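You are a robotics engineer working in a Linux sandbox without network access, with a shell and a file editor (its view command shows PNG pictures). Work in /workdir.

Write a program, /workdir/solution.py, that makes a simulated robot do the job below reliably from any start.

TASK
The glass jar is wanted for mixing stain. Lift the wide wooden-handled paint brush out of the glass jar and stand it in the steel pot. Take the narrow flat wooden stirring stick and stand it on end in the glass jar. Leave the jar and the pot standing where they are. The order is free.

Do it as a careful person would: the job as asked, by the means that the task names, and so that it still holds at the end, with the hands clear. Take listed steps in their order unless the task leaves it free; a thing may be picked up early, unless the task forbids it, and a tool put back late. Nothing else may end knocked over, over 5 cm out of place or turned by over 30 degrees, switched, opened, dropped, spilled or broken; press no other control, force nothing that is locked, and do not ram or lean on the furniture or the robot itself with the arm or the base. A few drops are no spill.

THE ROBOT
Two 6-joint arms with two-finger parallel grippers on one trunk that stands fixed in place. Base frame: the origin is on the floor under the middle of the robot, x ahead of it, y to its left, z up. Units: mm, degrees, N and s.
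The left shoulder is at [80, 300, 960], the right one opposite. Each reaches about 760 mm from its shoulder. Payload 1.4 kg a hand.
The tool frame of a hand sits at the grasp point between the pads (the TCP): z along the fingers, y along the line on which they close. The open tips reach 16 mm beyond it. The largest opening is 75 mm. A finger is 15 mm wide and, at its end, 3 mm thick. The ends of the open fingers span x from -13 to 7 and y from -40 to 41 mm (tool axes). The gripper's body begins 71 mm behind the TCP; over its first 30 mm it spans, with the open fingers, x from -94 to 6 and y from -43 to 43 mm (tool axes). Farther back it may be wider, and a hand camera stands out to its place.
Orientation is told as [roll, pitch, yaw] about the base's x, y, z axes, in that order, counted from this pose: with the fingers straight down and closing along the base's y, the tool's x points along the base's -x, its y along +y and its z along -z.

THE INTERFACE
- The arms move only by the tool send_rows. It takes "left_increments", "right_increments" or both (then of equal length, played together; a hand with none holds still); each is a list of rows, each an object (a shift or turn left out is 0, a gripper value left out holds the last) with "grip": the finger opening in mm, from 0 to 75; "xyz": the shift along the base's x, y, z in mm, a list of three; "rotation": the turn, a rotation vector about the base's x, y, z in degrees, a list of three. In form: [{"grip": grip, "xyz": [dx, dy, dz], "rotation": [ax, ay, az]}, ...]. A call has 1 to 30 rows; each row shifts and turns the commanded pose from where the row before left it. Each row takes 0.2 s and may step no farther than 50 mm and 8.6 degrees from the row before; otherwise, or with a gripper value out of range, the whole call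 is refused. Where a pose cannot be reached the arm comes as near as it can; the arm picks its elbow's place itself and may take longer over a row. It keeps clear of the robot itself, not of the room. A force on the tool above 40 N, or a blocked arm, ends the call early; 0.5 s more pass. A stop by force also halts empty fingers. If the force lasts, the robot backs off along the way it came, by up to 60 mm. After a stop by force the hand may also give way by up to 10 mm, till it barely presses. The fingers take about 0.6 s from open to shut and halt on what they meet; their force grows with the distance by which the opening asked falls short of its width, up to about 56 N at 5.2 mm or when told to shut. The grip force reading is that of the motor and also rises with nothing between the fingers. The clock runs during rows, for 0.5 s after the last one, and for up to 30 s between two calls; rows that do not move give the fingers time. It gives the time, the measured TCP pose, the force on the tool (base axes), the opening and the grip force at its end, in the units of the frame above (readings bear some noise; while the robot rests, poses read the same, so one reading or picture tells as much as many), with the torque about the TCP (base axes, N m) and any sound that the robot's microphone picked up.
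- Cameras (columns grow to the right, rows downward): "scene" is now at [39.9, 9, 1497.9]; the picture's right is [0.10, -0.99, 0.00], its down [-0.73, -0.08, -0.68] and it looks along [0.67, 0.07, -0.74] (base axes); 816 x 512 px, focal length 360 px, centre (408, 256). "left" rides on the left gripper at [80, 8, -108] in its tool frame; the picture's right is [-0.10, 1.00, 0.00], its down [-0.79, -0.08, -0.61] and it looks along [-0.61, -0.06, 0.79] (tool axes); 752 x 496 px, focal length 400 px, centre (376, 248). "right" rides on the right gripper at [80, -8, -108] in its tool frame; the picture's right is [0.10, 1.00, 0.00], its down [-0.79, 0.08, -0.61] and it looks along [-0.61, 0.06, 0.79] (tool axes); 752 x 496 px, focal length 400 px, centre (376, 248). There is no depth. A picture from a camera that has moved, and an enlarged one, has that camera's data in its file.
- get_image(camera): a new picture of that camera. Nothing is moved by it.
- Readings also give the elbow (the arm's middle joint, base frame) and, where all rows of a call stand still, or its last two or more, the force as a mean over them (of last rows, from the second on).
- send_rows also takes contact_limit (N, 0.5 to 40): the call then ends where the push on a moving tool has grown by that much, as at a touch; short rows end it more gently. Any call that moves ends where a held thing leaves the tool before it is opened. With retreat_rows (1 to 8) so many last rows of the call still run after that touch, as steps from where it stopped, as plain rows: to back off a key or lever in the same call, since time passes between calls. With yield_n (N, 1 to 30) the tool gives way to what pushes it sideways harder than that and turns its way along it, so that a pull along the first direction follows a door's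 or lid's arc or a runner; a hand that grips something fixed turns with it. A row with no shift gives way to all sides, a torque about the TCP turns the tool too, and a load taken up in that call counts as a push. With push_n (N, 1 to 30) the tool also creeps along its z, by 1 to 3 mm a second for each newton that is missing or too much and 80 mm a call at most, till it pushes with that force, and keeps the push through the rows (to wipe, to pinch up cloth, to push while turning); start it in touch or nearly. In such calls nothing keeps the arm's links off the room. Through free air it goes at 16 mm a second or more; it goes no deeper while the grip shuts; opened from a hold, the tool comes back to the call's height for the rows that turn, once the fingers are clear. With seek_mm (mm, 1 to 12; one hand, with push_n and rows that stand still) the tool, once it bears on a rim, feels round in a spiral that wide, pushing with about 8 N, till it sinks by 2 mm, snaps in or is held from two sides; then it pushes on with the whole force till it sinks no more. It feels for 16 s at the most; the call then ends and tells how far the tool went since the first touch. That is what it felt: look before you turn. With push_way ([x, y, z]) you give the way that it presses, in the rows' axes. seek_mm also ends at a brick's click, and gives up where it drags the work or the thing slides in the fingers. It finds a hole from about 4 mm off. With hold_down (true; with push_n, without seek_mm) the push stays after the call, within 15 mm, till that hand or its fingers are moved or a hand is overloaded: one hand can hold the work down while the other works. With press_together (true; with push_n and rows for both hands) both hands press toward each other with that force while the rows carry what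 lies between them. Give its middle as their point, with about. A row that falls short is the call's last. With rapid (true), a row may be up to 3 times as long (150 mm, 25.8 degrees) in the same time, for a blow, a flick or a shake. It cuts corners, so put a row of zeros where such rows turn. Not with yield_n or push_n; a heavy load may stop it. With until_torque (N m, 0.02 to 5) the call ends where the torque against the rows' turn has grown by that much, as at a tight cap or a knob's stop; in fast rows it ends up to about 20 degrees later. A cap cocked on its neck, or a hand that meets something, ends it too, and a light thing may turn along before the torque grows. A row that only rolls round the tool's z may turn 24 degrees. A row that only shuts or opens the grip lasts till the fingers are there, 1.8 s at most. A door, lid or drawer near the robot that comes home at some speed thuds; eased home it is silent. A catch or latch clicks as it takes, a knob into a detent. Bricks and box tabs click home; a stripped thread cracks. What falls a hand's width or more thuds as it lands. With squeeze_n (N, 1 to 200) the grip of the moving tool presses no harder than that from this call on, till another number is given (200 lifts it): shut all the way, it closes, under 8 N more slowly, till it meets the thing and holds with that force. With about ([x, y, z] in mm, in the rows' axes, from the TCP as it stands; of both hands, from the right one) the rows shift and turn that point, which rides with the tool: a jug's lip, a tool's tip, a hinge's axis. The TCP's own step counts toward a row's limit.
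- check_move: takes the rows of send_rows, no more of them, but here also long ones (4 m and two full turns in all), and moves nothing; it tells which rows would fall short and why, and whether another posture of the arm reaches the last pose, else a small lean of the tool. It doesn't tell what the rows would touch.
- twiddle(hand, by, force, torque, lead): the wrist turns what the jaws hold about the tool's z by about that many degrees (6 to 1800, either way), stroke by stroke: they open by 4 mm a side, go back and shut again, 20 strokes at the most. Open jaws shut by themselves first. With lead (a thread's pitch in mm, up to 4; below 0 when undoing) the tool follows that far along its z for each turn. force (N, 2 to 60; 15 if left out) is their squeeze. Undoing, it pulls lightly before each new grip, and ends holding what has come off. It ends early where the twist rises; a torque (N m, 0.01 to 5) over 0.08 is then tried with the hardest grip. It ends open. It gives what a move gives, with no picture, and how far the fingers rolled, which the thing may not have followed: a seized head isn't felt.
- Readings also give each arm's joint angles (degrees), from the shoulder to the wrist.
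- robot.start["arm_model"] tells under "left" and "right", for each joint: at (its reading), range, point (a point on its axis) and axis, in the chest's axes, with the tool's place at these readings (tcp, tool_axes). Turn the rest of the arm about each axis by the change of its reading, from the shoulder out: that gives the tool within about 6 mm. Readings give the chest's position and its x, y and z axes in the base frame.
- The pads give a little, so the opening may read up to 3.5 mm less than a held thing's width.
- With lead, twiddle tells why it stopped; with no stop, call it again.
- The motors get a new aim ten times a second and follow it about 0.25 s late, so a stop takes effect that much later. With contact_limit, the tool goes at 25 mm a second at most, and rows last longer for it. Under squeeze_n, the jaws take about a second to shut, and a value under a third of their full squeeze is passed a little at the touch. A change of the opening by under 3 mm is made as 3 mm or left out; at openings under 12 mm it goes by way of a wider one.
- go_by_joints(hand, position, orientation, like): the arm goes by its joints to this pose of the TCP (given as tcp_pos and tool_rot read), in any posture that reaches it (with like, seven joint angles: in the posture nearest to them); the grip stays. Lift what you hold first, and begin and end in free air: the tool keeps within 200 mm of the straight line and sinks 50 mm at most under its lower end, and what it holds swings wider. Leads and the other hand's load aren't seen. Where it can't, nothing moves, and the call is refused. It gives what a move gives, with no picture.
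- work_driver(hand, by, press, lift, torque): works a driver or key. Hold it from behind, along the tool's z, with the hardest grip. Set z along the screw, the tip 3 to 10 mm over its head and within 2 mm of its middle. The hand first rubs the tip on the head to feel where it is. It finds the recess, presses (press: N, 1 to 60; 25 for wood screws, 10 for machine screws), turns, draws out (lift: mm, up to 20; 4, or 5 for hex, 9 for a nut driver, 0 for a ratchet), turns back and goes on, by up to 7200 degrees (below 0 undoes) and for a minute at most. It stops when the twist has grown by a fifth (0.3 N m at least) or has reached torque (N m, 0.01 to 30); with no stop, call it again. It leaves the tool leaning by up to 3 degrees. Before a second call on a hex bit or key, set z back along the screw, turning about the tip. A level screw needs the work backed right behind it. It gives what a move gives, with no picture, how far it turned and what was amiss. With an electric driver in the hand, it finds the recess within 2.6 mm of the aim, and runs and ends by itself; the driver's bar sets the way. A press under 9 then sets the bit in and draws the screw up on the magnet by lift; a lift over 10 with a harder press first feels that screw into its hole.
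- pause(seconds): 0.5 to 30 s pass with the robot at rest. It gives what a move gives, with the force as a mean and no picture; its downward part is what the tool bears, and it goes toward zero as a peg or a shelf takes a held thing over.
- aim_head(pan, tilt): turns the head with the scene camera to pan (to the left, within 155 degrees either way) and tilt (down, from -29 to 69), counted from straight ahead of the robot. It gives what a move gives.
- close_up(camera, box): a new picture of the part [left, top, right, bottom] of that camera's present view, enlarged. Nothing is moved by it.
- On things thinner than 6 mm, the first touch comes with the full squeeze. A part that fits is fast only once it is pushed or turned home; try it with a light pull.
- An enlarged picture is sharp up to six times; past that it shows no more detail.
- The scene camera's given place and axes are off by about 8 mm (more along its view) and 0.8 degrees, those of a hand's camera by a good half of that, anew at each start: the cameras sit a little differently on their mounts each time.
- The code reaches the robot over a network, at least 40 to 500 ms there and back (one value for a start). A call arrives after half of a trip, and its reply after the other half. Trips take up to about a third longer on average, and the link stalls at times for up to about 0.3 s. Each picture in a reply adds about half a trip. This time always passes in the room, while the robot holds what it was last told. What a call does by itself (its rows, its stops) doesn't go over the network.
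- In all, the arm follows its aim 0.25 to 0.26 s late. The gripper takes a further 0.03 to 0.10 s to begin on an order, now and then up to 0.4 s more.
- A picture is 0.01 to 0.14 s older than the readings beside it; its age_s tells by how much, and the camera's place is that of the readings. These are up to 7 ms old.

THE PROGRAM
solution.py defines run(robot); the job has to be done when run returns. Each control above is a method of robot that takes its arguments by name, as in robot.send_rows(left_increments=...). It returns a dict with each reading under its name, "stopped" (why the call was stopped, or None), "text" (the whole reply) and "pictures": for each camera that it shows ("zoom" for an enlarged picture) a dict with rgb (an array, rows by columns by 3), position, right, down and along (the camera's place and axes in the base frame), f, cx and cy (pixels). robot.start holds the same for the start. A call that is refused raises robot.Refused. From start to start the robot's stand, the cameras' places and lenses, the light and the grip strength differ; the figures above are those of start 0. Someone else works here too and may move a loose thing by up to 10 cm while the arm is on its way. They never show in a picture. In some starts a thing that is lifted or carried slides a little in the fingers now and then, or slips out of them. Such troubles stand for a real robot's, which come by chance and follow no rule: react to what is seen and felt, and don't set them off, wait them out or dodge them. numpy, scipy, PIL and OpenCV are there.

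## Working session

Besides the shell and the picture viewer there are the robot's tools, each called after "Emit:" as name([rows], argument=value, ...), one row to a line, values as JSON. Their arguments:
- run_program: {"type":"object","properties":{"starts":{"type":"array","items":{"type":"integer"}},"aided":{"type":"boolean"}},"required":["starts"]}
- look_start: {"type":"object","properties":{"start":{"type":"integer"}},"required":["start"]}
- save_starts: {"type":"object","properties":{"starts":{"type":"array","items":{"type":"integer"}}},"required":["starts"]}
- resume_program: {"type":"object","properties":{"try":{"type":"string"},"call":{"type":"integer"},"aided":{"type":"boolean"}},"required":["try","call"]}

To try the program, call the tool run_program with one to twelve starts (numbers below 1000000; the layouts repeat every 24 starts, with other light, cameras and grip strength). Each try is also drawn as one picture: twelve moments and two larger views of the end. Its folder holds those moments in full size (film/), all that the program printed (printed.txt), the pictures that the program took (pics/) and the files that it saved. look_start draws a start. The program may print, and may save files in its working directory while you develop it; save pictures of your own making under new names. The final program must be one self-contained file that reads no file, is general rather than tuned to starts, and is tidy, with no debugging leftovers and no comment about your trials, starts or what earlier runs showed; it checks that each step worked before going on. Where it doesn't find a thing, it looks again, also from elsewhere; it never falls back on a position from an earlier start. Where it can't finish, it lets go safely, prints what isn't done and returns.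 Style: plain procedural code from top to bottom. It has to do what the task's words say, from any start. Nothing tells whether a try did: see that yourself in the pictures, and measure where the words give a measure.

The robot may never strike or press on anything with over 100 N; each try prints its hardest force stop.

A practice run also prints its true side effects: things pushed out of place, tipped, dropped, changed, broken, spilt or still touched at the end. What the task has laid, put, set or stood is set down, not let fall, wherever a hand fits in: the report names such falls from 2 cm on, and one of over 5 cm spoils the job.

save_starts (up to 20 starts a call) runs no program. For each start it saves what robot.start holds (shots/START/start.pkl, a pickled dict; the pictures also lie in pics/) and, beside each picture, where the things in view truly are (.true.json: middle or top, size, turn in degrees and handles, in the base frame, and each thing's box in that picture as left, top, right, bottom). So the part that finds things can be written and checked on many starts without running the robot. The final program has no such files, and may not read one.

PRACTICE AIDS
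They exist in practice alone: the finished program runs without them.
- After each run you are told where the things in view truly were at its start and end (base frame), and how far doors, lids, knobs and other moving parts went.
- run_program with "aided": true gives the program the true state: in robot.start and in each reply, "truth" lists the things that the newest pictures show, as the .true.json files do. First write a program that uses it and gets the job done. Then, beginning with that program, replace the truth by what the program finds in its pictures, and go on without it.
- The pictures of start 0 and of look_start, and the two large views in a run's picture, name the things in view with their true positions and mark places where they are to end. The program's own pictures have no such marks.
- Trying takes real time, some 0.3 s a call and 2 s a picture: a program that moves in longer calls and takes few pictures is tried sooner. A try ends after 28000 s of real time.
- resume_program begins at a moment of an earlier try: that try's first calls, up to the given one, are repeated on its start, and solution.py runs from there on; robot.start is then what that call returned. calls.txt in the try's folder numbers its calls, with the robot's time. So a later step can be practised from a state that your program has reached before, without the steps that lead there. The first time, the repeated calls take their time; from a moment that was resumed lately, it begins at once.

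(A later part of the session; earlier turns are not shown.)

```bash
cd /workdir; ls -R runs/004_start0; cat runs/004_start0/calls.txt; cut -c1-400 runs/004_start0/printed.txt | head -90 | grep -v -e torque -e elbow -e chest
```

```text
runs/004_start0:
calls.txt
film
film.png
pics
printed.txt
solution.py

runs/004_start0/film:
00_0s.png
01_0s.png
02_1s.png
03_1s.png
04_1s.png
05_7s.png
06_7s.png
07_9s.png
08_9s.png
09_9s.png
10_9s.png
11_9s.png

runs/004_start0/pics:
000_left.json
000_left.png
000_right.json
000_right.png
000_scene.json
000_scene.png
002_scene.json
002_scene.png
003_zoom.json
003_zoom.png
004_zoom.json
004_zoom.png
010_left.json
010_left.png
011_right.json
011_right.png
012_scene.json
012_scene.png
1 1.2 s aim_head
2 1.2 s get_image
3 1.4 s close_up
4 1.5 s close_up
5 3.5 s send_rows
6 3.6 s check_move
7 6.6 s send_rows
8 8.3 s send_rows
9 8.4 s get_image
10 8.5 s get_image
11 8.7 s get_image
['Refused', 'start']
t: 1.2
left_tcp_pos: [399.2, 299.8, 884.8]
left_tool_rot: [0.4, -0.5, -0.5]
left_ft_force: [0.3, -0.8, 0.7]
left_gripper_width: 75.0
left_grip_force: 0.1
left_joint angles: [0.3, 26.7, 0.0, 93.2, 59.6, 90.4, -0.3]
right_tcp_pos: [398.0, -296.1, 884.5]
right_tool_rot: [0.4, -0.3, 0.7]
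right_ft_force: [0.3, 0.0, -0.4]
right_gripper_width: 75.0
right_grip_force: 0.1
right_joint angles: [0.5, 26.7, 0.0, 93.3, 59.6, 89.6, -0.3]
head pan, tilt: [-0.1, 43.0] []
taken ['stopped', 'text', 'taken', 'truth', 'pictures']
4.53 times; it has an f, cx and cy of its own {'position': array([ 4.4600e+01, -2.0000e-01,  1.5048e+03]), 'right': array([-0.0015, -1.    ,  0.    ]), 'down': array([-0.682 ,  0.001 , -0.7313]), 'along': array([ 0.7313, -0.0011, -0.682 ]), 'f': 1630.9, 'cx': 412.5, 'cy': 287.7, 'age_s': 0.05, 'rgb': (512, 816, 3)}
4.27 times; it has an f, cx and cy of its own {'position': array([ 4.4600e+01, -2.0000e-01,  1.5048e+03]), 'right': array([-0.0015, -1.    ,  0.    ]), 'down': array([-0.682 ,  0.0011, -0.7313]), 'along': array([ 0.7313, -0.0011, -0.682 ]), 'f': 1535.0, 'cx': 412.3, 'cy': 285.9, 'age_s': 0.027, 'rgb': (512, 816, 3)}
t: 3.5
left_tcp_pos: [406.1, 299.5, 1010.7]
left_tool_rot: [0.4, -2.7, -0.6]
left_ft_force: [-9.1, 0.9, -6.1]
left_gripper_width: 75.0
left_grip_force: 0.0
left_joint angles: [0.3, 25.2, 0.0, 66.3, 85.9, 90.4, -0.3]
left hand out of reach, approached as far as the arm can: row 7 (row 7: joint 4 at its end (1 is at the shoulder); short by 15.0 mm and 0.0 degrees)
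right_tcp_pos: [397.6, -296.7, 1010.1]
right_tool_rot: [0.4, -0.6, 0.7]
right_ft_force: [0.7, 1.0, -0.3]
right_gripper_width: 75.0
right_grip_force: 0.1
right_joint angles: [0.4, 25.2, 0.0, 66.7, 87.5, 89.6, -0.3]
right hand out of reach, approached as far as the arm can: row 7 (row 7: joint 4 at its end (1 is at the shoulder); short by 14.0 mm and 0.0 degrees)
left joints allow a turn about the tool's z of: [120.0, -120.0]
right joints allow a turn about the tool's z of: [120.0, -120.0]
head pan, tilt: [-0.1, 43.0] []
{'stopped': None, 'text': 'every row is in reach', 'every row is in reach': '', 'truth': [{'name': 'stain brush', 'centre': [650.0, 80.0, 959.0], 'size': [40.0, 16.0, 210.0], 'yaw': -90.0, 'tilt': 0, 'foot_top_z': [854.0, 1064.0]}, {'name': 'stick pot', 'centre': [650.0, -80.0, 915.0], 'size': [70.0, 67.0, 130.0], 'yaw': -90.0, 'tilt': 0, 'foot_top_z': [850.0, 980.0]}, {'name': 'stir stick', 'cent
t: 6.6
left_tcp_pos: [446.2, 240.0, 1008.5]
left_tool_rot: [0.7, -60.2, -0.7]
left_ft_force: [3.7, 0.4, 3.2]
left_gripper_width: 75.0
left_grip_force: 0.1
left_joint angles: [12.9, -13.2, 0.0, 128.4, 5.2, 101.2, 6.1]
right_tcp_pos: [447.0, -235.8, 1009.6]
right_tool_rot: [-0.9, -59.7, 1.6]
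right_ft_force: [4.5, 0.0, 2.7]
right_gripper_width: 75.0
right_grip_force: 0.0
right_joint angles: [13.4, -12.7, 0.0, 127.5, 6.1, 101.1, 6.0]
left joints allow a turn about the tool's z of: [120.0, -110.0]
right joints allow a turn about the tool's z of: [110.0, -120.0]
head pan, tilt: [-0.1, 43.0] []
t: 8.3
left_tcp_pos: [444.7, 210.2, 981.2]
left_tool_rot: [1.1, -60.7, -30.4]
left_ft_force: [-5.2, -0.4, -1.3]
left_gripper_width: 75.0
left_grip_force: 0.1
left_joint angles: [6.1, -9.6, 0.0, 132.0, -1.1, 70.0, -12.4]
right_tcp_pos: [444.5, -205.5, 981.8]
right_tool_rot: [-0.5, -60.6, 30.7]
right_ft_force: [-1.0, 0.2, 0.5]
right_gripper_width: 75.0
right_grip_force: 0.0
right_joint angles: [6.8, -9.4, 0.0, 131.7, -0.8, 69.8, -12.2]
left joints allow a turn about the tool's z of: [100.0, -130.0]
right joints allow a turn about the tool's z of: [130.0, -100.0]
```

View /workdir/runs/004_start0/film.png

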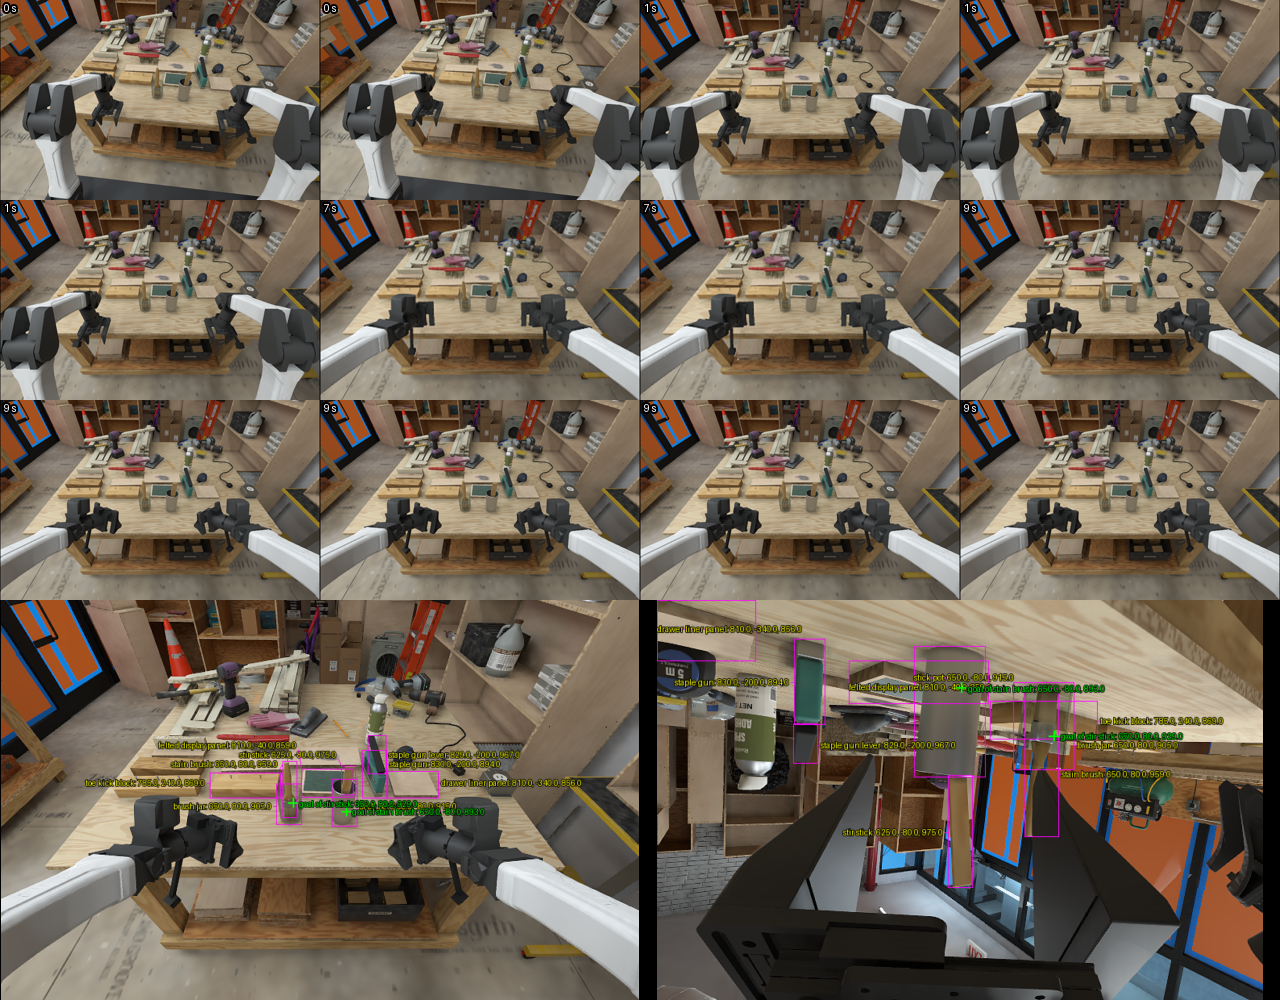

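View /workdir/runs/004_start0/pics/003_zoom.png

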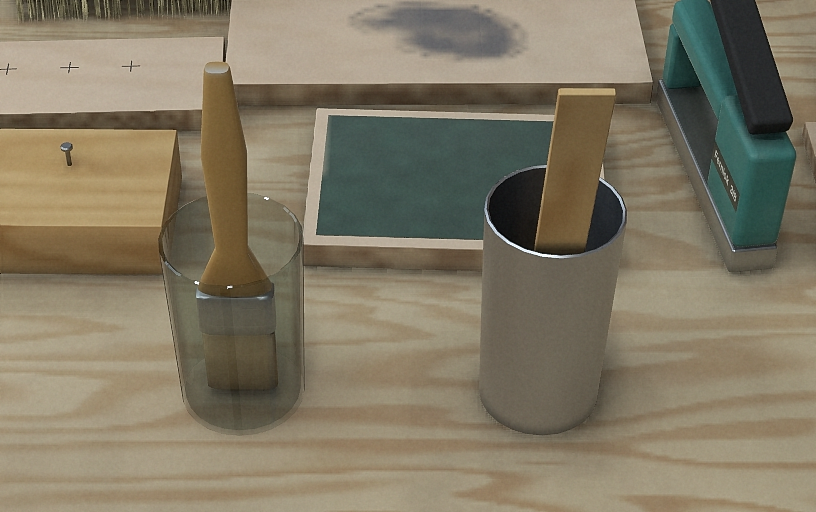

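View /workdir/runs/004_start0/pics/010_left.png

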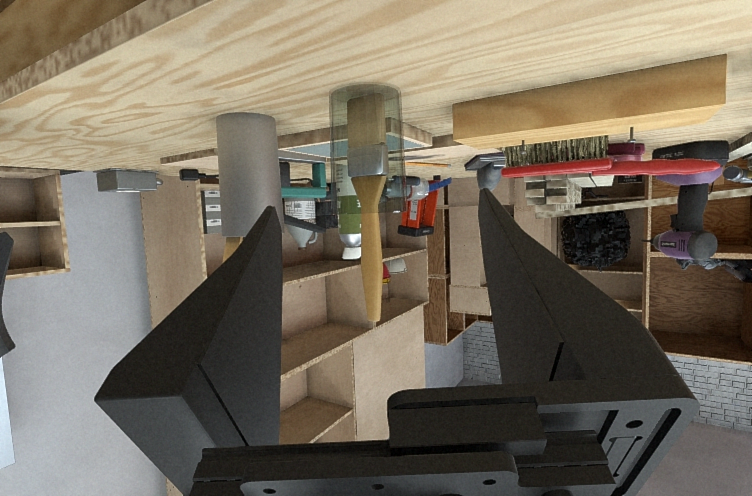

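```bash
cd /workdir
cat > kin.py <<'E'
import numpy as np,pickle
from scipy.spatial.transform import Rotation as Rot
from scipy.optimize import least_squares
st=pickle.load(open('shots/0/start.pkl','rb'))
def fk(side,q):
    m=st['arm_model'][side]
    R=np.eye(3);t=np.zeros(3)
    for i in range(7):
        a=np.array(m['axis'][i]);p=np.array(m['point'][i])
        Ri=Rot.from_rotvec(a*np.radians(q[i]-m['at'][i])).as_matrix()
        t=t+R@(p-Ri@p);R=R@Ri
    return R@m['tcp']+t+[0,0,960],R@np.array(m['tool_axes']).T
def handR(az,pitch):
    a,p=np.radians([az,pitch])
    z=np.array([np.cos(p)*np.cos(a),np.cos(p)*np.sin(a),-np.sin(p)]);y=np.array([-np.sin(a),np.cos(a),0])
    return np.c_[np.cross(y,z),y,z]
def ik(side,P,R,q0=None):
    m=st['arm_model'][side];rg=np.array(m['range']);idx=[0,1,3,4,5,6]
    lo=rg[idx,0].copy();lo[2]=14
    def f(x):
        q=np.zeros(7);q[idx]=x;p,r=fk(side,q)
        return np.r_[p-P,Rot.from_matrix(r@R.T).as_rotvec()*300]
    s=least_squares(f,[10,20,80,0,90,0] if q0 is None else q0,bounds=(lo,rg[idx,1]))
    return s.x,np.linalg.norm(s.fun)
if __name__=='__main__':
    print(fk('left',[6.1, -9.6, 0.0, 132.0, -1.1, 70.0, -12.4])[0])
    for P in [(650,-80,1160),(650,80,1160),(700,-100,1160),(750,-80,1160),(550,-80,1160),(550,80,1160)]:
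        for pitch in (-20,-10,0,10,20,30):
            az=np.degrees(np.arctan2(P[1]-300,P[0]-60))
            o=[]
            for a in (az,0):
                q,e=ik('left',np.array(P),handR(a,pitch));o+=[q.round().astype(int),round(e)]
            print(P,pitch,*o)
E
python3 kin.py
```

```text
[444.84928971 210.58478097 981.64807139]
(650, -80, 1160) -20 [ 33  46  63 -39  90   0] 0 [ 42  59  40 -36 129 -17] 0
(650, -80, 1160) -10 [ 33  45  56 -21  90   0] 0 [ 42  61  27 -11 131  -9] 0
(650, -80, 1160) 0 [33 49 38  3 90  0] 0 [ 42  63  14  11 131  -1] 15
(650, -80, 1160) 10 [33 58 14 26 90  0] 16 [ 41  60  14  24 129   6] 39
(650, -80, 1160) 20 [33 56 14 35 90  0] 45 [ 40  58  14  35 125  11] 66
(650, -80, 1160) 30 [33 55 14 42 90  0] 75 [ 39  56  14  43 121  16] 94
(650, 80, 1160) -20 [ 20  29  92 -50  90   0] 0 [ 28  32  87 -51 116 -10] 0
(650, 80, 1160) -10 [ 20  26  86 -32  90   0] 0 [ 28  29  81 -32 117  -5] 0
(650, 80, 1160) 0 [ 20  26  76 -12  90   0] 0 [ 27  30  70 -10 117   0] 0
(650, 80, 1160) 10 [20 31 60 10 90  0] 0 [ 27  35  52  14 116   5] 0
(650, 80, 1160) 20 [20 45 25 39 90  0] 0 [ 26  52  14  46 114   9] 7
(650, 80, 1160) 30 [20 50 14 52 90  0] 30 [ 25  51  14  53 111  12] 38
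(700, -100, 1160) -20 [ 32  72  14 -16  90   0] 3 [ 40  74  14 -23 125 -15] 33
(700, -100, 1160) -10 [32 68 14 -3 90  0] 13 [ 40  70  14  -9 127  -9] 40
(700, -100, 1160) 0 [32 65 14  9 90  0] 32 [ 40  66  14   5 127  -2] 56
(700, -100, 1160) 10 [32 62 14 19 90  0] 55 [ 39  63  14  17 125   4] 77
(700, -100, 1160) 20 [32 60 14 27 90  0] 82 [ 38  61  14  27 123   9] 102
(700, -100, 1160) 30 [32 59 14 35 90  0] 111 [ 37  59  14  36 119  14] 129
(750, -80, 1160) -20 [ 29  73  14 -18  90   0] 34 [ 35  74  14 -22 120 -13] 57
(750, -80, 1160) -10 [29 70 14 -6 90  0] 43 [ 36  71  14 -10 121  -8] 64
(750, -80, 1160) 0 [29 67 14  5 90  0] 59 [ 35  68  14   2 122  -2] 79
(750, -80, 1160) 10 [29 64 14 15 90  0] 81 [ 35  65  14  13 120   3] 99
(750, -80, 1160) 20 [29 62 14 23 90  0] 107 [ 34  63  14  23 118   7] 122
(750, -80, 1160) 30 [29 61 14 31 90  0] 135 [ 33  61  14  32 116  12] 149
(550, -80, 1160) -20 [ 38  27  95 -51  90   0] 0 [ 50  39  78 -56 136 -22] 0
(550, -80, 1160) -10 [ 38  24  89 -33  90   0] 0 [ 50  35  73 -34 139 -12] 0
(550, -80, 1160) 0 [ 38  24  79 -13  90   0] 0 [ 50  36  61  -7 140   0] 0
(550, -80, 1160) 10 [38 28 64  8 90  0] 0 [ 49  44  36  25 138  11] 0
(550, -80, 1160) 20 [38 39 36 34 90  0] 0 [ 47  52  14  48 133  18] 21
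(550, -80, 1160) 30 [38 49 14 54 90  0] 24 [ 46  51  14  57 128  23] 50
(550, 80, 1160) -20 [ 24  10 118 -57  90   0] 0 [ 35  15 112 -61 122 -13] 0
(550, 80, 1160) -10 [ 24   6 112 -38  90   0] 0 [ 35  11 107 -40 124  -7] 0
(550, 80, 1160) 0 [ 24   5 103 -18  90   0] 0 [ 34  10  97 -17 124   0] 0
(550, 80, 1160) 10 [24  8 90  2 90  0] 0 [ 33  12  85   5 123   7] 0
(550, 80, 1160) 20 [24 14 74 22 90  0] 0 [ 32  19  67  27 120  12] 0
(550, 80, 1160) 30 [24 24 52 44 90  0] 0 [ 31  31  41  53 116  17] 0
```

```bash
cd /workdir; cat > solution.py <<'E'
import numpy as np, time, json
from scipy.spatial.transform import Rotation as Rot
R0=np.diag([-1.,1,-1])
S={}
NAMES=('stain brush','stir stick','brush jar','stick pot')
def toolR(rpy): return Rot.from_euler('xyz',rpy,degrees=True).as_matrix()@R0
def handR(az,pitch):
    a,p=np.radians([az,pitch])
    z=np.array([np.cos(p)*np.cos(a),np.cos(p)*np.sin(a),-np.sin(p)]);y=np.array([-np.sin(a),np.cos(a),0])
    return np.c_[np.cross(y,z),y,z]
def proj(p,X):
    d=np.array(X)-p['position']; z=d@p['along']
    return np.array([p['cx']+p['f']*(d@p['right'])/z,p['cy']+p['f']*(d@p['down'])/z])
def upd(r):
    S.update({k:v for k,v in r.items() if k not in('pictures','truth')})
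    for t in r.get('truth',[]): S[t['name']]=t
    return r
def pose(h): return np.array(S[h+'_tcp_pos']),toolR(S[h+'_tool_rot'])
def tr(tag,h):
    print(tag,'t',S['t'],h,S[h+'_tcp_pos'],S[h+'_tool_rot'],'F',S[h+'_ft_force'],'w',S[h+'_gripper_width'],S[h+'_grip_force'],'|',' '.join(f"{n.split()[1]} {S[n]['centre']} y{S[n].get('yaw')} t{S[n].get('tilt')} f{S[n]['foot_top_z'][0]}" for n in NAMES[:2]),S['brush jar']['centre'][:2],S['stick pot']['centre'][:2])
def move(robot,h,P,R=None,step=20,fix=1,**kw):
    for k in range(1+fix):
        p,r=pose(h)
        d=np.array(P)-p
        w=np.degrees(Rot.from_matrix(R@r.T).as_rotvec()) if R is not None else np.zeros(3)
        if k and np.linalg.norm(d)<2.5 and np.linalg.norm(w)<1.5: break
        n=int(min(30,max(2,np.ceil(max(np.linalg.norm(d)/step,np.linalg.norm(w)/4))+1)))
        f=np.minimum(1,np.minimum(np.arange(n)+1,n-np.arange(n))/2.); f/=f.sum()
        rows=[{'xyz':(d*x).tolist(),'rotation':(w*x).tolist()} for x in f]
        r=upd(robot.send_rows(**{h+'_increments':rows},**kw))
        if r['stopped'] or 'out of reach' in r['text']:
            print('  STOP',r['stopped'],[l for l in r['text'].split('\n') if 'reach' in l]); break
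def grip(robot,h,w,**kw):
    r=upd(robot.send_rows(**{h+'_increments':[{'grip':w},{'grip':w},{'grip':w}]},**kw))
    if r['stopped']: print('  STOP',r['stopped'])
def az(h,P): return np.degrees(np.arctan2(P[1]-(300 if h=='left' else -300),P[0]-60))
def zoom(robot,c,half=190):
    p=S['scene']; u=proj(p,c); s=half*p['f']/np.linalg.norm(c-p['position'])
    upd(robot.close_up(camera='scene',box=[int(u[0]-s*1.6),int(u[1]-s),int(u[0]+s*1.6),int(u[1]+s)]))
def C(n): return np.array(S[n]['centre'])
def run(robot):
    upd(robot.start)
    upd(robot.aim_head(pan=0,tilt=43))
    S['scene']=upd(robot.get_image(camera='scene'))['pictures']['scene']
    mid=(C('brush jar')+C('stick pot'))/2+[0,0,100]
    for h,s in(('left',1),('right',-1)):
        move(robot,h,[400,300*s,960],handR(0,80),fix=0)
        move(robot,h,[420,260*s,1080],handR(-10*s,0),fix=0)
    # stick with left
    h='left'
    ax=np.array([-np.sin(np.radians(15)),0,np.cos(np.radians(15))])
    R=handR(-10,-5)
    g=C('stir stick')+ax*75
    move(robot,h,g-R[:,2]*90,R); tr('pre',h)
    g=C('stir stick')+ax*75
    move(robot,h,g-R[:,2]*40,R); tr('pre2',h)
    upd(robot.get_image(camera=h)); zoom(robot,mid)
    g=C('stir stick')+ax*75
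    move(robot,h,g+R[:,2]*3,R,step=10); tr('at',h)
    upd(robot.get_image(camera=h)); zoom(robot,mid)
    grip(robot,h,0); tr('shut',h)
    p,R=pose(h)
    move(robot,h,p+ax*75+[2,0,0],R,step=12,fix=0); tr('lift1',h)
    move(robot,h,p+ax*150+[2,0,0],R,step=12,fix=0); tr('lift2',h)
    move(robot,h,[500,240,1200],handR(-10,10),fix=0); tr('park',h)
    # brush with right
    h='right'
    R=handR(12,0)
    g=C('stain brush')+[0,0,65]
    move(robot,h,g-R[:,2]*90,R); tr('pre',h)
    g=C('stain brush')+[0,0,65]
    move(robot,h,g-R[:,2]*40,R); tr('pre2',h)
    upd(robot.get_image(camera=h)); zoom(robot,mid)
    g=C('stain brush')+[0,0,65]
    move(robot,h,g+R[:,2]*3,R,step=10); tr('at',h)
    upd(robot.get_image(camera=h)); zoom(robot,mid)
    grip(robot,h,0); tr('shut',h)
    p,R=pose(h)
    move(robot,h,p+[0,0,60],handR(22,0),step=12,fix=0); tr('lift1',h)
    move(robot,h,p+[0,0,125],handR(30,0),step=12,fix=0); tr('lift2',h)
    for name,h,dst,half,pitch in(('stain brush','right','stick pot',105,0),('stir stick','left','brush jar',125,10)):
        top=S[dst]['foot_top_z'][1]
        p,R=pose(h)
        hang=p[2]-S[name]['foot_top_z'][0]
        t=C(dst); R=handR(az(h,t),pitch)
        if name=='stain brush': move(robot,h,(p*2+np.r_[t[:2],0])/3*[1,1,0]+[-25,0,top+hang+20],handR(27,0),fix=0)
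        move(robot,h,np.r_[t[:2],top+hang+20],R); tr('over',h)
        for k in range(2):
            p,R=pose(h); c=C(name); t=C(dst)
            d=t-c; d[2]=top+15-S[name]['foot_top_z'][0]
            move(robot,h,p+d,R,fix=0); tr('over2',h)
        zoom(robot,mid)
        p,R=pose(h)
        move(robot,h,p-[0,0,50],R,step=10,fix=0); tr('in',h)
        move(robot,h,p-[0,0,S[name]['foot_top_z'][0]+50-864],R,step=10,fix=0); tr('in2',h)
        move(robot,h,pose(h)[0]-[0,0,20],None,step=3,fix=0,contact_limit=5); tr('down',h)
        grip(robot,h,60); tr('open',h)
        p,R=pose(h)
        move(robot,h,p-R[:,2]*70,R,fix=0)
        move(robot,h,[420,260*(1 if h=='left' else -1),1080],handR(0,0),fix=0); tr('away',h)
    zoom(robot,mid)
E
```

```text
(no output)
```

Emit:
run_program(starts=[0], aided=true)

```text
start 0: the program ran to its end; ended at 87 s after 54 calls; force stops 0; side effects: none; picture: runs/005_start0/film.png
truly, at the start (base frame, mm): stain brush middle [650.0, 80.0, 959.0], turned -90.0 degrees; stick pot middle [650.0, -80.0, 915.0], turned -90.0 degrees; stir stick middle [625.0, -80.0, 975.0], turned -90.0 degrees; brush jar middle [650.0, 80.0, 905.0], turned -90.0 degrees; toe kick block middle [785.0, 240.0, 869.0], turned -90.0 degrees; drawer liner panel middle [810.0, -340.0, 856.0], turned -90.0 degrees; staple gun middle [830.0, -200.0, 894.0], turned -82.0 degrees; wall cleat middle [775.0, 530.0, 869.0], turned -88.0 degrees; staple gun lever middle [829.0, -200.0, 967.0], turned to -0.0 degrees (shut 0.0, open 19.0)
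truly, at the end (base frame, mm): stain brush middle [635.0, -82.0, 955.0], turned -85.0 degrees; stick pot middle [650.0, -80.0, 915.0], turned -90.0 degrees; stir stick middle [618.0, 83.0, 974.0], turned -98.0 degrees; brush jar middle [650.0, 80.0, 905.0], turned -90.0 degrees; nail middle [795.0, 290.0, 898.0], slid to 0.0 (shut 0.0, open 14.0); toe kick block middle [785.0, 240.0, 869.0], turned -90.0 degrees; nail middle [795.0, 190.0, 898.0], slid to 0.0 (shut 0.0, open 14.0); staple gun lever middle [829.0, -200.0, 967.0], turned to -0.0 degrees (shut 0.0, open 19.0); staple gun middle [830.0, -200.0, 894.0], turned -82.0 degrees
truly, parts that move: staple gun lever turns from 0 (shut) to 19 (open) degrees: -0 at the start, -0 to -0 on the way, -0 at the end; nail slides from 0 (shut) to 14 (open) mm: 0 at the start, 0 to 0 on the way, 0 at the end
] [175.4, -87.1, -155.2] F [0.6, 0.1, 2.4] w 20.5 55.4 | brush [652.0, -82.0, 960.0] y-79.0 t4 f854.0 stick [494.0, 242.0, 1139.0] y-91.0 t2 f1014.0 [650.0, 80.0] [650.0, -80.0]
open t 64.5 right [652.1, -73.1, 1022.9] [175.8, -87.2, -155.5] F [-0.2, 0.0, 0.9] w 59.5 0.1 | brush [635.0, -82.0, 955.0] y-85.0 t18 f853.0 stick [494.0, 242.0, 1139.0] y-91.0 t2 f1014.0 [650.0, 80.0] [650.0, -80.0]
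away t 69.5 right [419.8, -259.1, 1090.3] [179.3, -88.4, -178.8] F [3.1, 2.8, -0.5] w 59.5 0.0 | brush [635.0, -82.0, 955.0] y-85.0 t18 f853.0 stick [494.0, 243.0, 1139.0] y-91.0 t2 f1014.0 [650.0, 80.0] [650.0, -80.0]
over t 73.7 left [648.7, 80.6, 1179.9] [-0.6, -80.2, -19.8] F [-1.7, 0.7, 0.1] w 22.0 56.2 | brush [635.0, -82.0, 955.0] y-85.0 t18 f853.0 stick [646.0, 87.0, 1108.0] y-102.0 t1 f982.0 [650.0, 80.0] [650.0, -80.0]
over2 t 74.7 left [653.1, 73.1, 1162.6] [-0.5, -78.8, -20.3] F [-12.4, 5.4, -7.4] w 22.0 56.1 | brush [635.0, -82.0, 955.0] y-85.0 t18 f853.0 stick [649.0, 80.0, 1091.0] y-102.0 t2 f965.0 [650.0, 80.0] [650.0, -80.0]
over2 t 75.6 left [654.5, 72.3, 1178.7] [-0.1, -80.1, -20.8] F [-5.8, 2.3, -4.2] w 22.0 55.7 | brush [635.0, -82.0, 955.0] y-85.0 t18 f853.0 stick [652.0, 79.0, 1106.0] y-102.0 t1 f981.0 [650.0, 80.0] [650.0, -80.0]
in t 77.6 left [658.2, 70.6, 1112.7] [-0.1, -78.2, -20.8] F [-0.5, 1.6, -1.8] w 22.0 56.1 | brush [635.0, -82.0, 955.0] y-85.0 t18 f853.0 stick [653.0, 78.0, 1040.0] y-102.0 t3 f915.0 [650.0, 80.0] [650.0, -80.0]
in2 t 79.1 left [654.8, 72.7, 1077.3] [-0.4, -80.2, -20.4] F [6.4, -2.7, 1.1] w 22.0 55.8 | brush [635.0, -82.0, 955.0] y-85.0 t18 f853.0 stick [652.0, 78.0, 1003.0] y-102.0 t1 f878.0 [650.0, 80.0] [650.0, -80.0]
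  STOP stopped in row 4 (left hand): the force on the tool changed by as much as was asked; the commanded pose now lies on the row's line, as far along as the tool got []
down t 80.5 left [654.8, 71.4, 1074.8] [-0.2, -80.7, -20.7] F [3.4, -0.7, 0.9] w 22.0 56.4 | brush [635.0, -82.0, 955.0] y-85.0 t18 f853.0 stick [653.0, 78.0, 1001.0] y-102.0 t1 f876.0 [650.0, 80.0] [650.0, -80.0]
open t 81.9 left [654.3, 71.8, 1073.9] [-0.2, -80.5, -20.7] F [4.7, -2.2, 1.3] w 60.1 0.1 | brush [635.0, -82.0, 955.0] y-85.0 t18 f853.0 stick [649.0, 81.0, 979.0] y-102.0 t3 f854.0 [650.0, 80.0] [650.0, -80.0]
away t 86.8 left [420.0, 257.9, 1087.0] [163.2, -89.2, -163.6] F [2.7, -0.7, 0.6] w 60.1 0.1 | brush [635.0, -82.0, 955.0] y-85.0 t18 f853.0 stick [618.0, 83.0, 974.0] y-98.0 t17 f854.0 [650.0, 80.0] [650.0, -80.0]
```

```bash
cd /workdir; cut -c1-220 runs/005_start0/printed.txt | head -24; ls runs/005_start0/pics/*.png
```

```text
pre t 19.9 left [517.2, -64.5, 1039.5] [179.9, -84.9, 170.0] F [-3.4, 3.2, 0.7] w 75.0 0.0 | brush [650.0, 80.0, 959.0] y-90.0 t0 f854.0 stick [625.0, -80.0, 975.0] y-90.0 t15 f854.0 [650.0, 80.0] [650.0, -80.0]
pre2 t 22.2 left [567.2, -74.4, 1042.5] [-179.7, -85.3, 169.8] F [-1.3, -0.5, -0.9] w 75.0 0.0 | brush [650.0, 80.0, 959.0] y-90.0 t0 f854.0 stick [625.0, -80.0, 975.0] y-90.0 t15 f854.0 [650.0, 80.0] [650.0, -80.0]
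at t 24.2 left [607.9, -80.1, 1048.9] [-179.5, -85.2, 169.5] F [-4.9, 5.1, 0.3] w 75.0 0.0 | brush [650.0, 80.0, 959.0] y-90.0 t0 f854.0 stick [625.0, -80.0, 975.0] y-90.0 t15 f854.0 [650.0, 80.0] [650.0, -80.0]
shut t 26.1 left [608.8, -81.0, 1049.4] [-179.0, -85.1, 169.0] F [-2.3, 3.3, 0.4] w 21.8 55.5 | brush [650.0, 80.0, 959.0] y-90.0 t0 f854.0 stick [625.0, -80.0, 975.0] y-92.0 t15 f854.0 [650.0, 80.0] [650.0, -80.0]
lift1 t 28.3 left [595.8, -82.3, 1100.2] [170.3, -86.3, 179.2] F [3.9, -3.4, -3.1] w 21.8 55.8 | brush [650.0, 80.0, 959.0] y-90.0 t0 f854.0 stick [612.0, -79.0, 1024.0] y-92.0 t14 f902.0 [650.0, 80.0] [650.0, -80.0]
lift2 t 30.9 left [574.0, -82.8, 1197.3] [-178.1, -85.2, 168.0] F [-0.2, 0.8, -1.9] w 22.0 55.9 | brush [650.0, 80.0, 959.0] y-90.0 t0 f854.0 stick [591.0, -81.0, 1123.0] y-92.0 t15 f1001.0 [650.0, 80.0] [650.0, -80.0]
park t 35.0 left [497.6, 241.5, 1210.6] [-2.2, -80.8, -7.1] F [1.6, -1.2, -2.0] w 22.0 55.7 | brush [650.0, 80.0, 959.0] y-90.0 t0 f854.0 stick [495.0, 242.0, 1139.0] y-91.0 t2 f1014.0 [650.0, 80.0] [650.0, -80.0]
pre t 40.4 right [562.2, 62.0, 1023.8] [-100.1, -89.8, 112.1] F [0.7, -1.2, -1.1] w 75.0 0.0 | brush [650.0, 80.0, 959.0] y-90.0 t0 f854.0 stick [494.0, 242.0, 1139.0] y-91.0 t2 f1014.0 [650.0, 80.0] [650.0, -80.0]
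pre2 t 41.8 right [610.0, 72.8, 1025.3] [-127.8, -89.8, 139.6] F [-8.7, -6.6, -0.4] w 75.0 0.0 | brush [650.0, 80.0, 959.0] y-90.0 t0 f854.0 stick [494.0, 242.0, 1139.0] y-91.0 t2 f1014.0 [650.0, 80.0] [650.0, -80.0]
at t 43.9 right [652.0, 82.7, 1024.7] [-134.9, -89.8, 146.8] F [-11.0, -9.0, 0.2] w 75.0 0.1 | brush [650.0, 80.0, 959.0] y-90.0 t0 f854.0 stick [494.0, 242.0, 1139.0] y-91.0 t2 f1014.0 [650.0, 80.0] [650.0, -80.0]
shut t 45.8 right [652.3, 82.6, 1022.5] [-24.5, -89.7, 36.4] F [-5.8, -4.9, 0.3] w 20.9 55.9 | brush [651.0, 78.0, 959.0] y-90.0 t0 f854.0 stick [494.0, 242.0, 1139.0] y-91.0 t2 f1014.0 [650.0, 80.0] [650.0, -80.0]
lift1 t 47.6 right [654.1, 84.2, 1057.7] [-19.1, -87.6, 41.1] F [0.0, 1.0, -3.1] w 20.9 55.9 | brush [650.0, 77.0, 992.0] y-80.0 t2 f887.0 stick [494.0, 242.0, 1139.0] y-91.0 t2 f1014.0 [650.0, 80.0] [650.0, -80.0]
lift2 t 50.0 right [649.7, 79.9, 1173.2] [172.0, -87.6, -141.8] F [-8.8, -4.9, -3.4] w 21.1 56.5 | brush [649.0, 76.0, 1109.0] y-72.0 t3 f1003.0 stick [494.0, 242.0, 1139.0] y-91.0 t2 f1014.0 [650.0, 80.0] [650.0, -80.0]
over t 54.3 right [650.3, -81.6, 1170.5] [17.9, -89.8, 2.1] F [6.2, 2.1, 1.5] w 21.1 55.5 | brush [646.0, -86.0, 1107.0] y-82.0 t1 f1002.0 stick [494.0, 242.0, 1139.0] y-91.0 t2 f1014.0 [650.0, 80.0] [650.0, -80.0]
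over2 t 55.3 right [650.6, -78.7, 1173.1] [-176.1, -89.1, -163.7] F [-3.5, -1.6, -0.9] w 21.1 55.9 | brush [648.0, -85.0, 1111.0] y-82.0 t1 f1005.0 stick [494.0, 242.0, 1139.0] y-91.0 t2 f1014.0 [650.0, 80.0] [650.0, -80
over2 t 56.3 right [651.0, -74.1, 1172.6] [-178.7, -88.3, -161.0] F [-0.3, -0.2, 1.8] w 21.1 56.3 | brush [650.0, -80.0, 1110.0] y-82.0 t2 f1004.0 stick [494.0, 242.0, 1139.0] y-91.0 t2 f1014.0 [650.0, 80.0] [650.0, -80.
in t 58.3 right [651.5, -72.6, 1119.3] [-178.3, -88.6, -161.4] F [-5.0, -2.8, 0.2] w 21.1 56.1 | brush [650.0, -79.0, 1057.0] y-82.0 t2 f951.0 stick [494.0, 242.0, 1139.0] y-91.0 t2 f1014.0 [650.0, 80.0] [650.0, -80.0]
in2 t 60.9 right [651.9, -73.5, 1035.7] [176.6, -88.3, -156.4] F [0.0, 0.8, 1.7] w 20.8 55.5 | brush [650.0, -81.0, 973.0] y-81.0 t2 f867.0 stick [494.0, 242.0, 1139.0] y-91.0 t2 f1014.0 [650.0, 80.0] [650.0, -80.0]
down t 63.1 right [652.3, -73.4, 1023.0] [175.4, -87.1, -155.2] F [0.6, 0.1, 2.4] w 20.5 55.4 | brush [652.0, -82.0, 960.0] y-79.0 t4 f854.0 stick [494.0, 242.0, 1139.0] y-91.0 t2 f1014.0 [650.0, 80.0] [650.0, -80.0]
open t 64.5 right [652.1, -73.1, 1022.9] [175.8, -87.2, -155.5] F [-0.2, 0.0, 0.9] w 59.5 0.1 | brush [635.0, -82.0, 955.0] y-85.0 t18 f853.0 stick [494.0, 242.0, 1139.0] y-91.0 t2 f1014.0 [650.0, 80.0] [650.0, -80.0]
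away t 69.5 right [419.8, -259.1, 1090.3] [179.3, -88.4, -178.8] F [3.1, 2.8, -0.5] w 59.5 0.0 | brush [635.0, -82.0, 955.0] y-85.0 t18 f853.0 stick [494.0, 243.0, 1139.0] y-91.0 t2 f1014.0 [650.0, 80.0] [650.0, -80.0]
over t 73.7 left [648.7, 80.6, 1179.9] [-0.6, -80.2, -19.8] F [-1.7, 0.7, 0.1] w 22.0 56.2 | brush [635.0, -82.0, 955.0] y-85.0 t18 f853.0 stick [646.0, 87.0, 1108.0] y-102.0 t1 f982.0 [650.0, 80.0] [650.0, -80.0]
over2 t 74.7 left [653.1, 73.1, 1162.6] [-0.5, -78.8, -20.3] F [-12.4, 5.4, -7.4] w 22.0 56.1 | brush [635.0, -82.0, 955.0] y-85.0 t18 f853.0 stick [649.0, 80.0, 1091.0] y-102.0 t2 f965.0 [650.0, 80.0] [650.0, -80.0]
over2 t 75.6 left [654.5, 72.3, 1178.7] [-0.1, -80.1, -20.8] F [-5.8, 2.3, -4.2] w 22.0 55.7 | brush [635.0, -82.0, 955.0] y-85.0 t18 f853.0 stick [652.0, 79.0, 1106.0] y-102.0 t1 f981.0 [650.0, 80.0] [650.0, -80.0]
runs/005_start0/pics/000_left.png
runs/005_start0/pics/000_right.png
runs/005_start0/pics/000_scene.png
runs/005_start0/pics/002_scene.png
runs/005_start0/pics/014_left.png
runs/005_start0/pics/015_zoom.png
runs/005_start0/pics/017_left.png
runs/005_start0/pics/018_zoom.png
runs/005_start0/pics/029_right.png
runs/005_start0/pics/030_zoom.png
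runs/005_start0/pics/032_right.png
runs/005_start0/pics/033_zoom.png
runs/005_start0/pics/044_zoom.png
runs/005_start0/pics/059_zoom.png
runs/005_start0/pics/068_zoom.png
```

View /workdir/runs/005_start0/film.png

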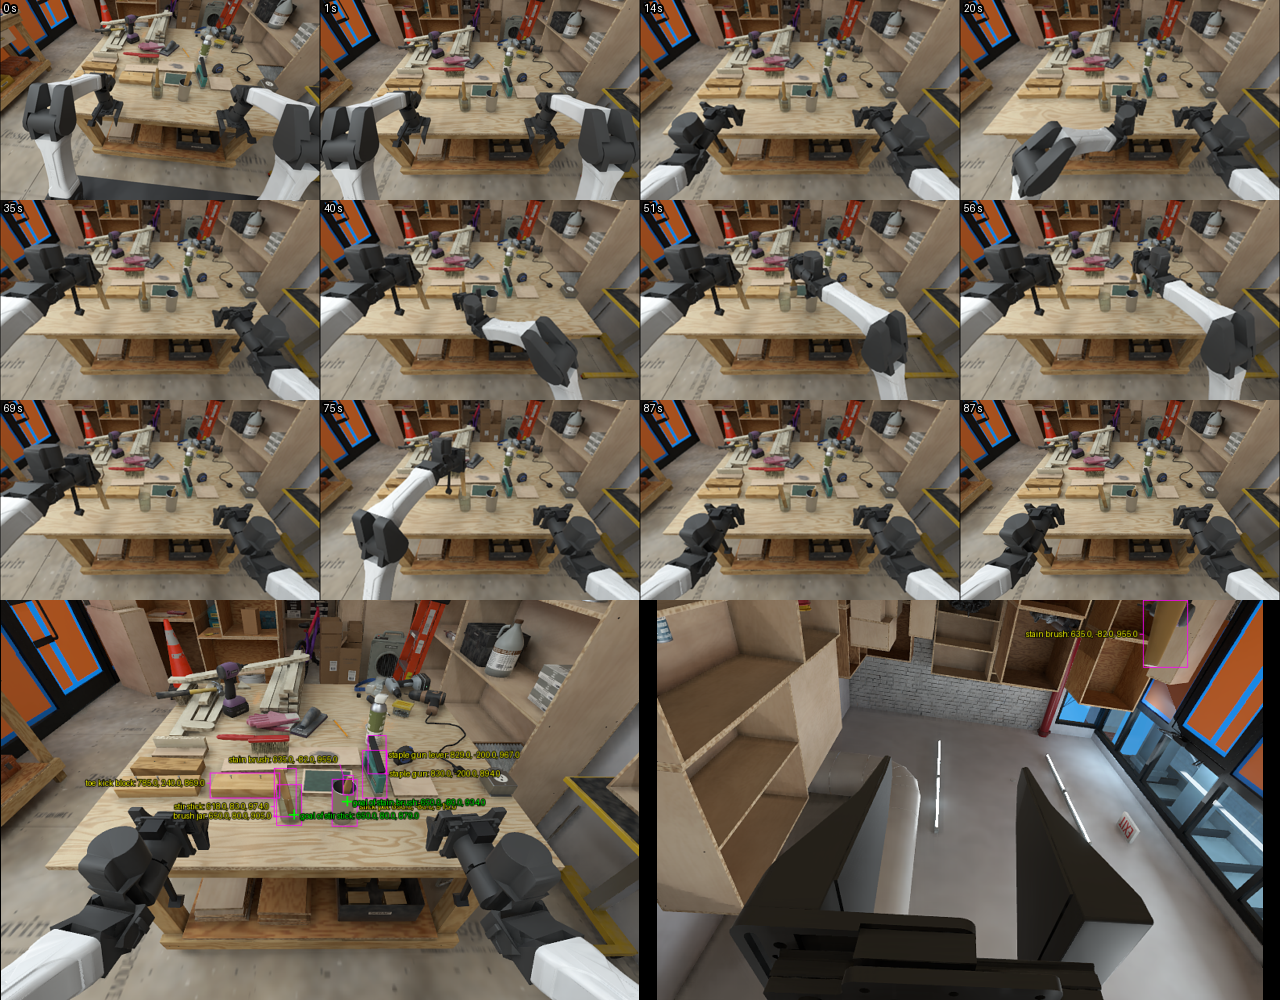

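```bash
cd /workdir; cat > mont.py <<'E'
import sys
from PIL import Image,ImageDraw
def mont(files,out='m.png',cols=3,w=544):
    h=w*512//816
    M=Image.new('RGB',(w*cols,h*((len(files)+cols-1)//cols)))
    for i,f in enumerate(files):
        im=(Image.open(f) if isinstance(f,str) else Image.fromarray(f)).convert('RGB'); im.thumbnail((w,h),Image.LANCZOS)
        if isinstance(f,str): ImageDraw.Draw(im).text((3,3),f.replace('runs/','').replace('pics/',''),fill=(255,255,0))
        M.paste(im,(i%cols*w,i//cols*h))
    M.save(out)
if __name__=='__main__': mont(sys.argv[3:],cols=int(sys.argv[1]),w=int(sys.argv[2]))
E
python3 mont.py 3 544 runs/005_start0/pics/0[1-9]*.png
```

```text
(no output)
```

View /workdir/m.png

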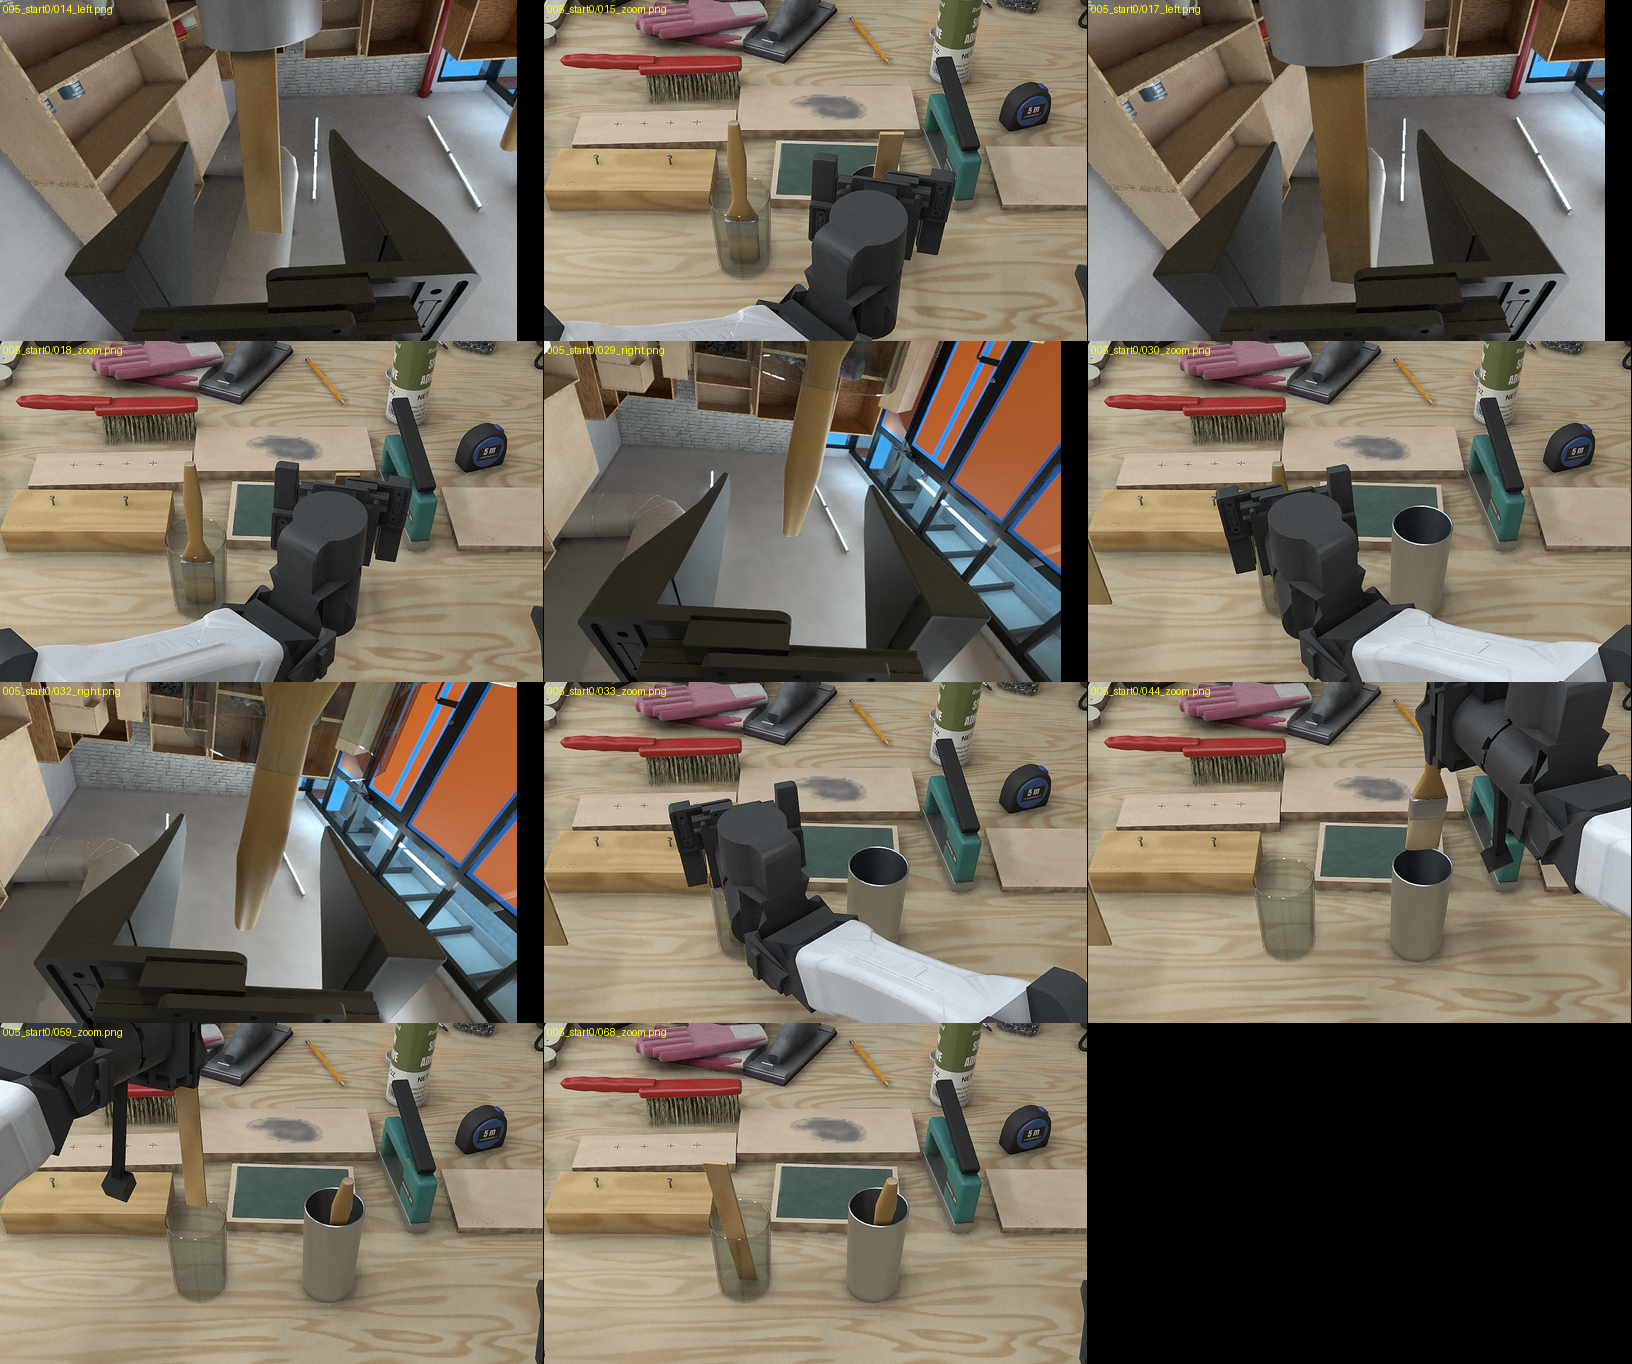

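```bash
cd /workdir; python3 - <<'E'
s=open('solution.py').read()
s=s.replace("S={}\n","S={}\nimport pickle\nLOG=open('log.txt','w'); DATA=[]\ndef print(*a): LOG.write(' '.join(map(str,a))+'\\n'); LOG.flush()\n")
s=s.replace("    return r\ndef pose","    for c,p in r.get('pictures',{}).items(): DATA.append(dict(cam=c,pic={k:v for k,v in p.items() if k!='rgb'},state=dict(S)))\n    pickle.dump(DATA,open('data.pkl','wb'))\n    return r\ndef pose")
s=s.replace("    mid=(C(","    zoom(robot,(C('brush jar')+C('stick pot'))/2+[0,0,60],130)\n    mid=(C(")
s=s.replace("move(robot,h,pose(h)[0]-[0,0,20],None,step=3,fix=0,contact_limit=5); tr('down',h)","move(robot,h,pose(h)[0]-[0,0,S[name]['foot_top_z'][0]-851],None,step=5,fix=0); tr('down',h)")
s=s.replace("    upd(robot.get_image(camera=h)); zoom(robot,mid)\n","    upd(robot.get_image(camera=h))\n")
s=s.replace("tr('lift2',h)\n","tr('lift2',h); upd(robot.get_image(camera=h))\n")
open('solution.py','w').write(s)
E
```

```text
(no output)
```

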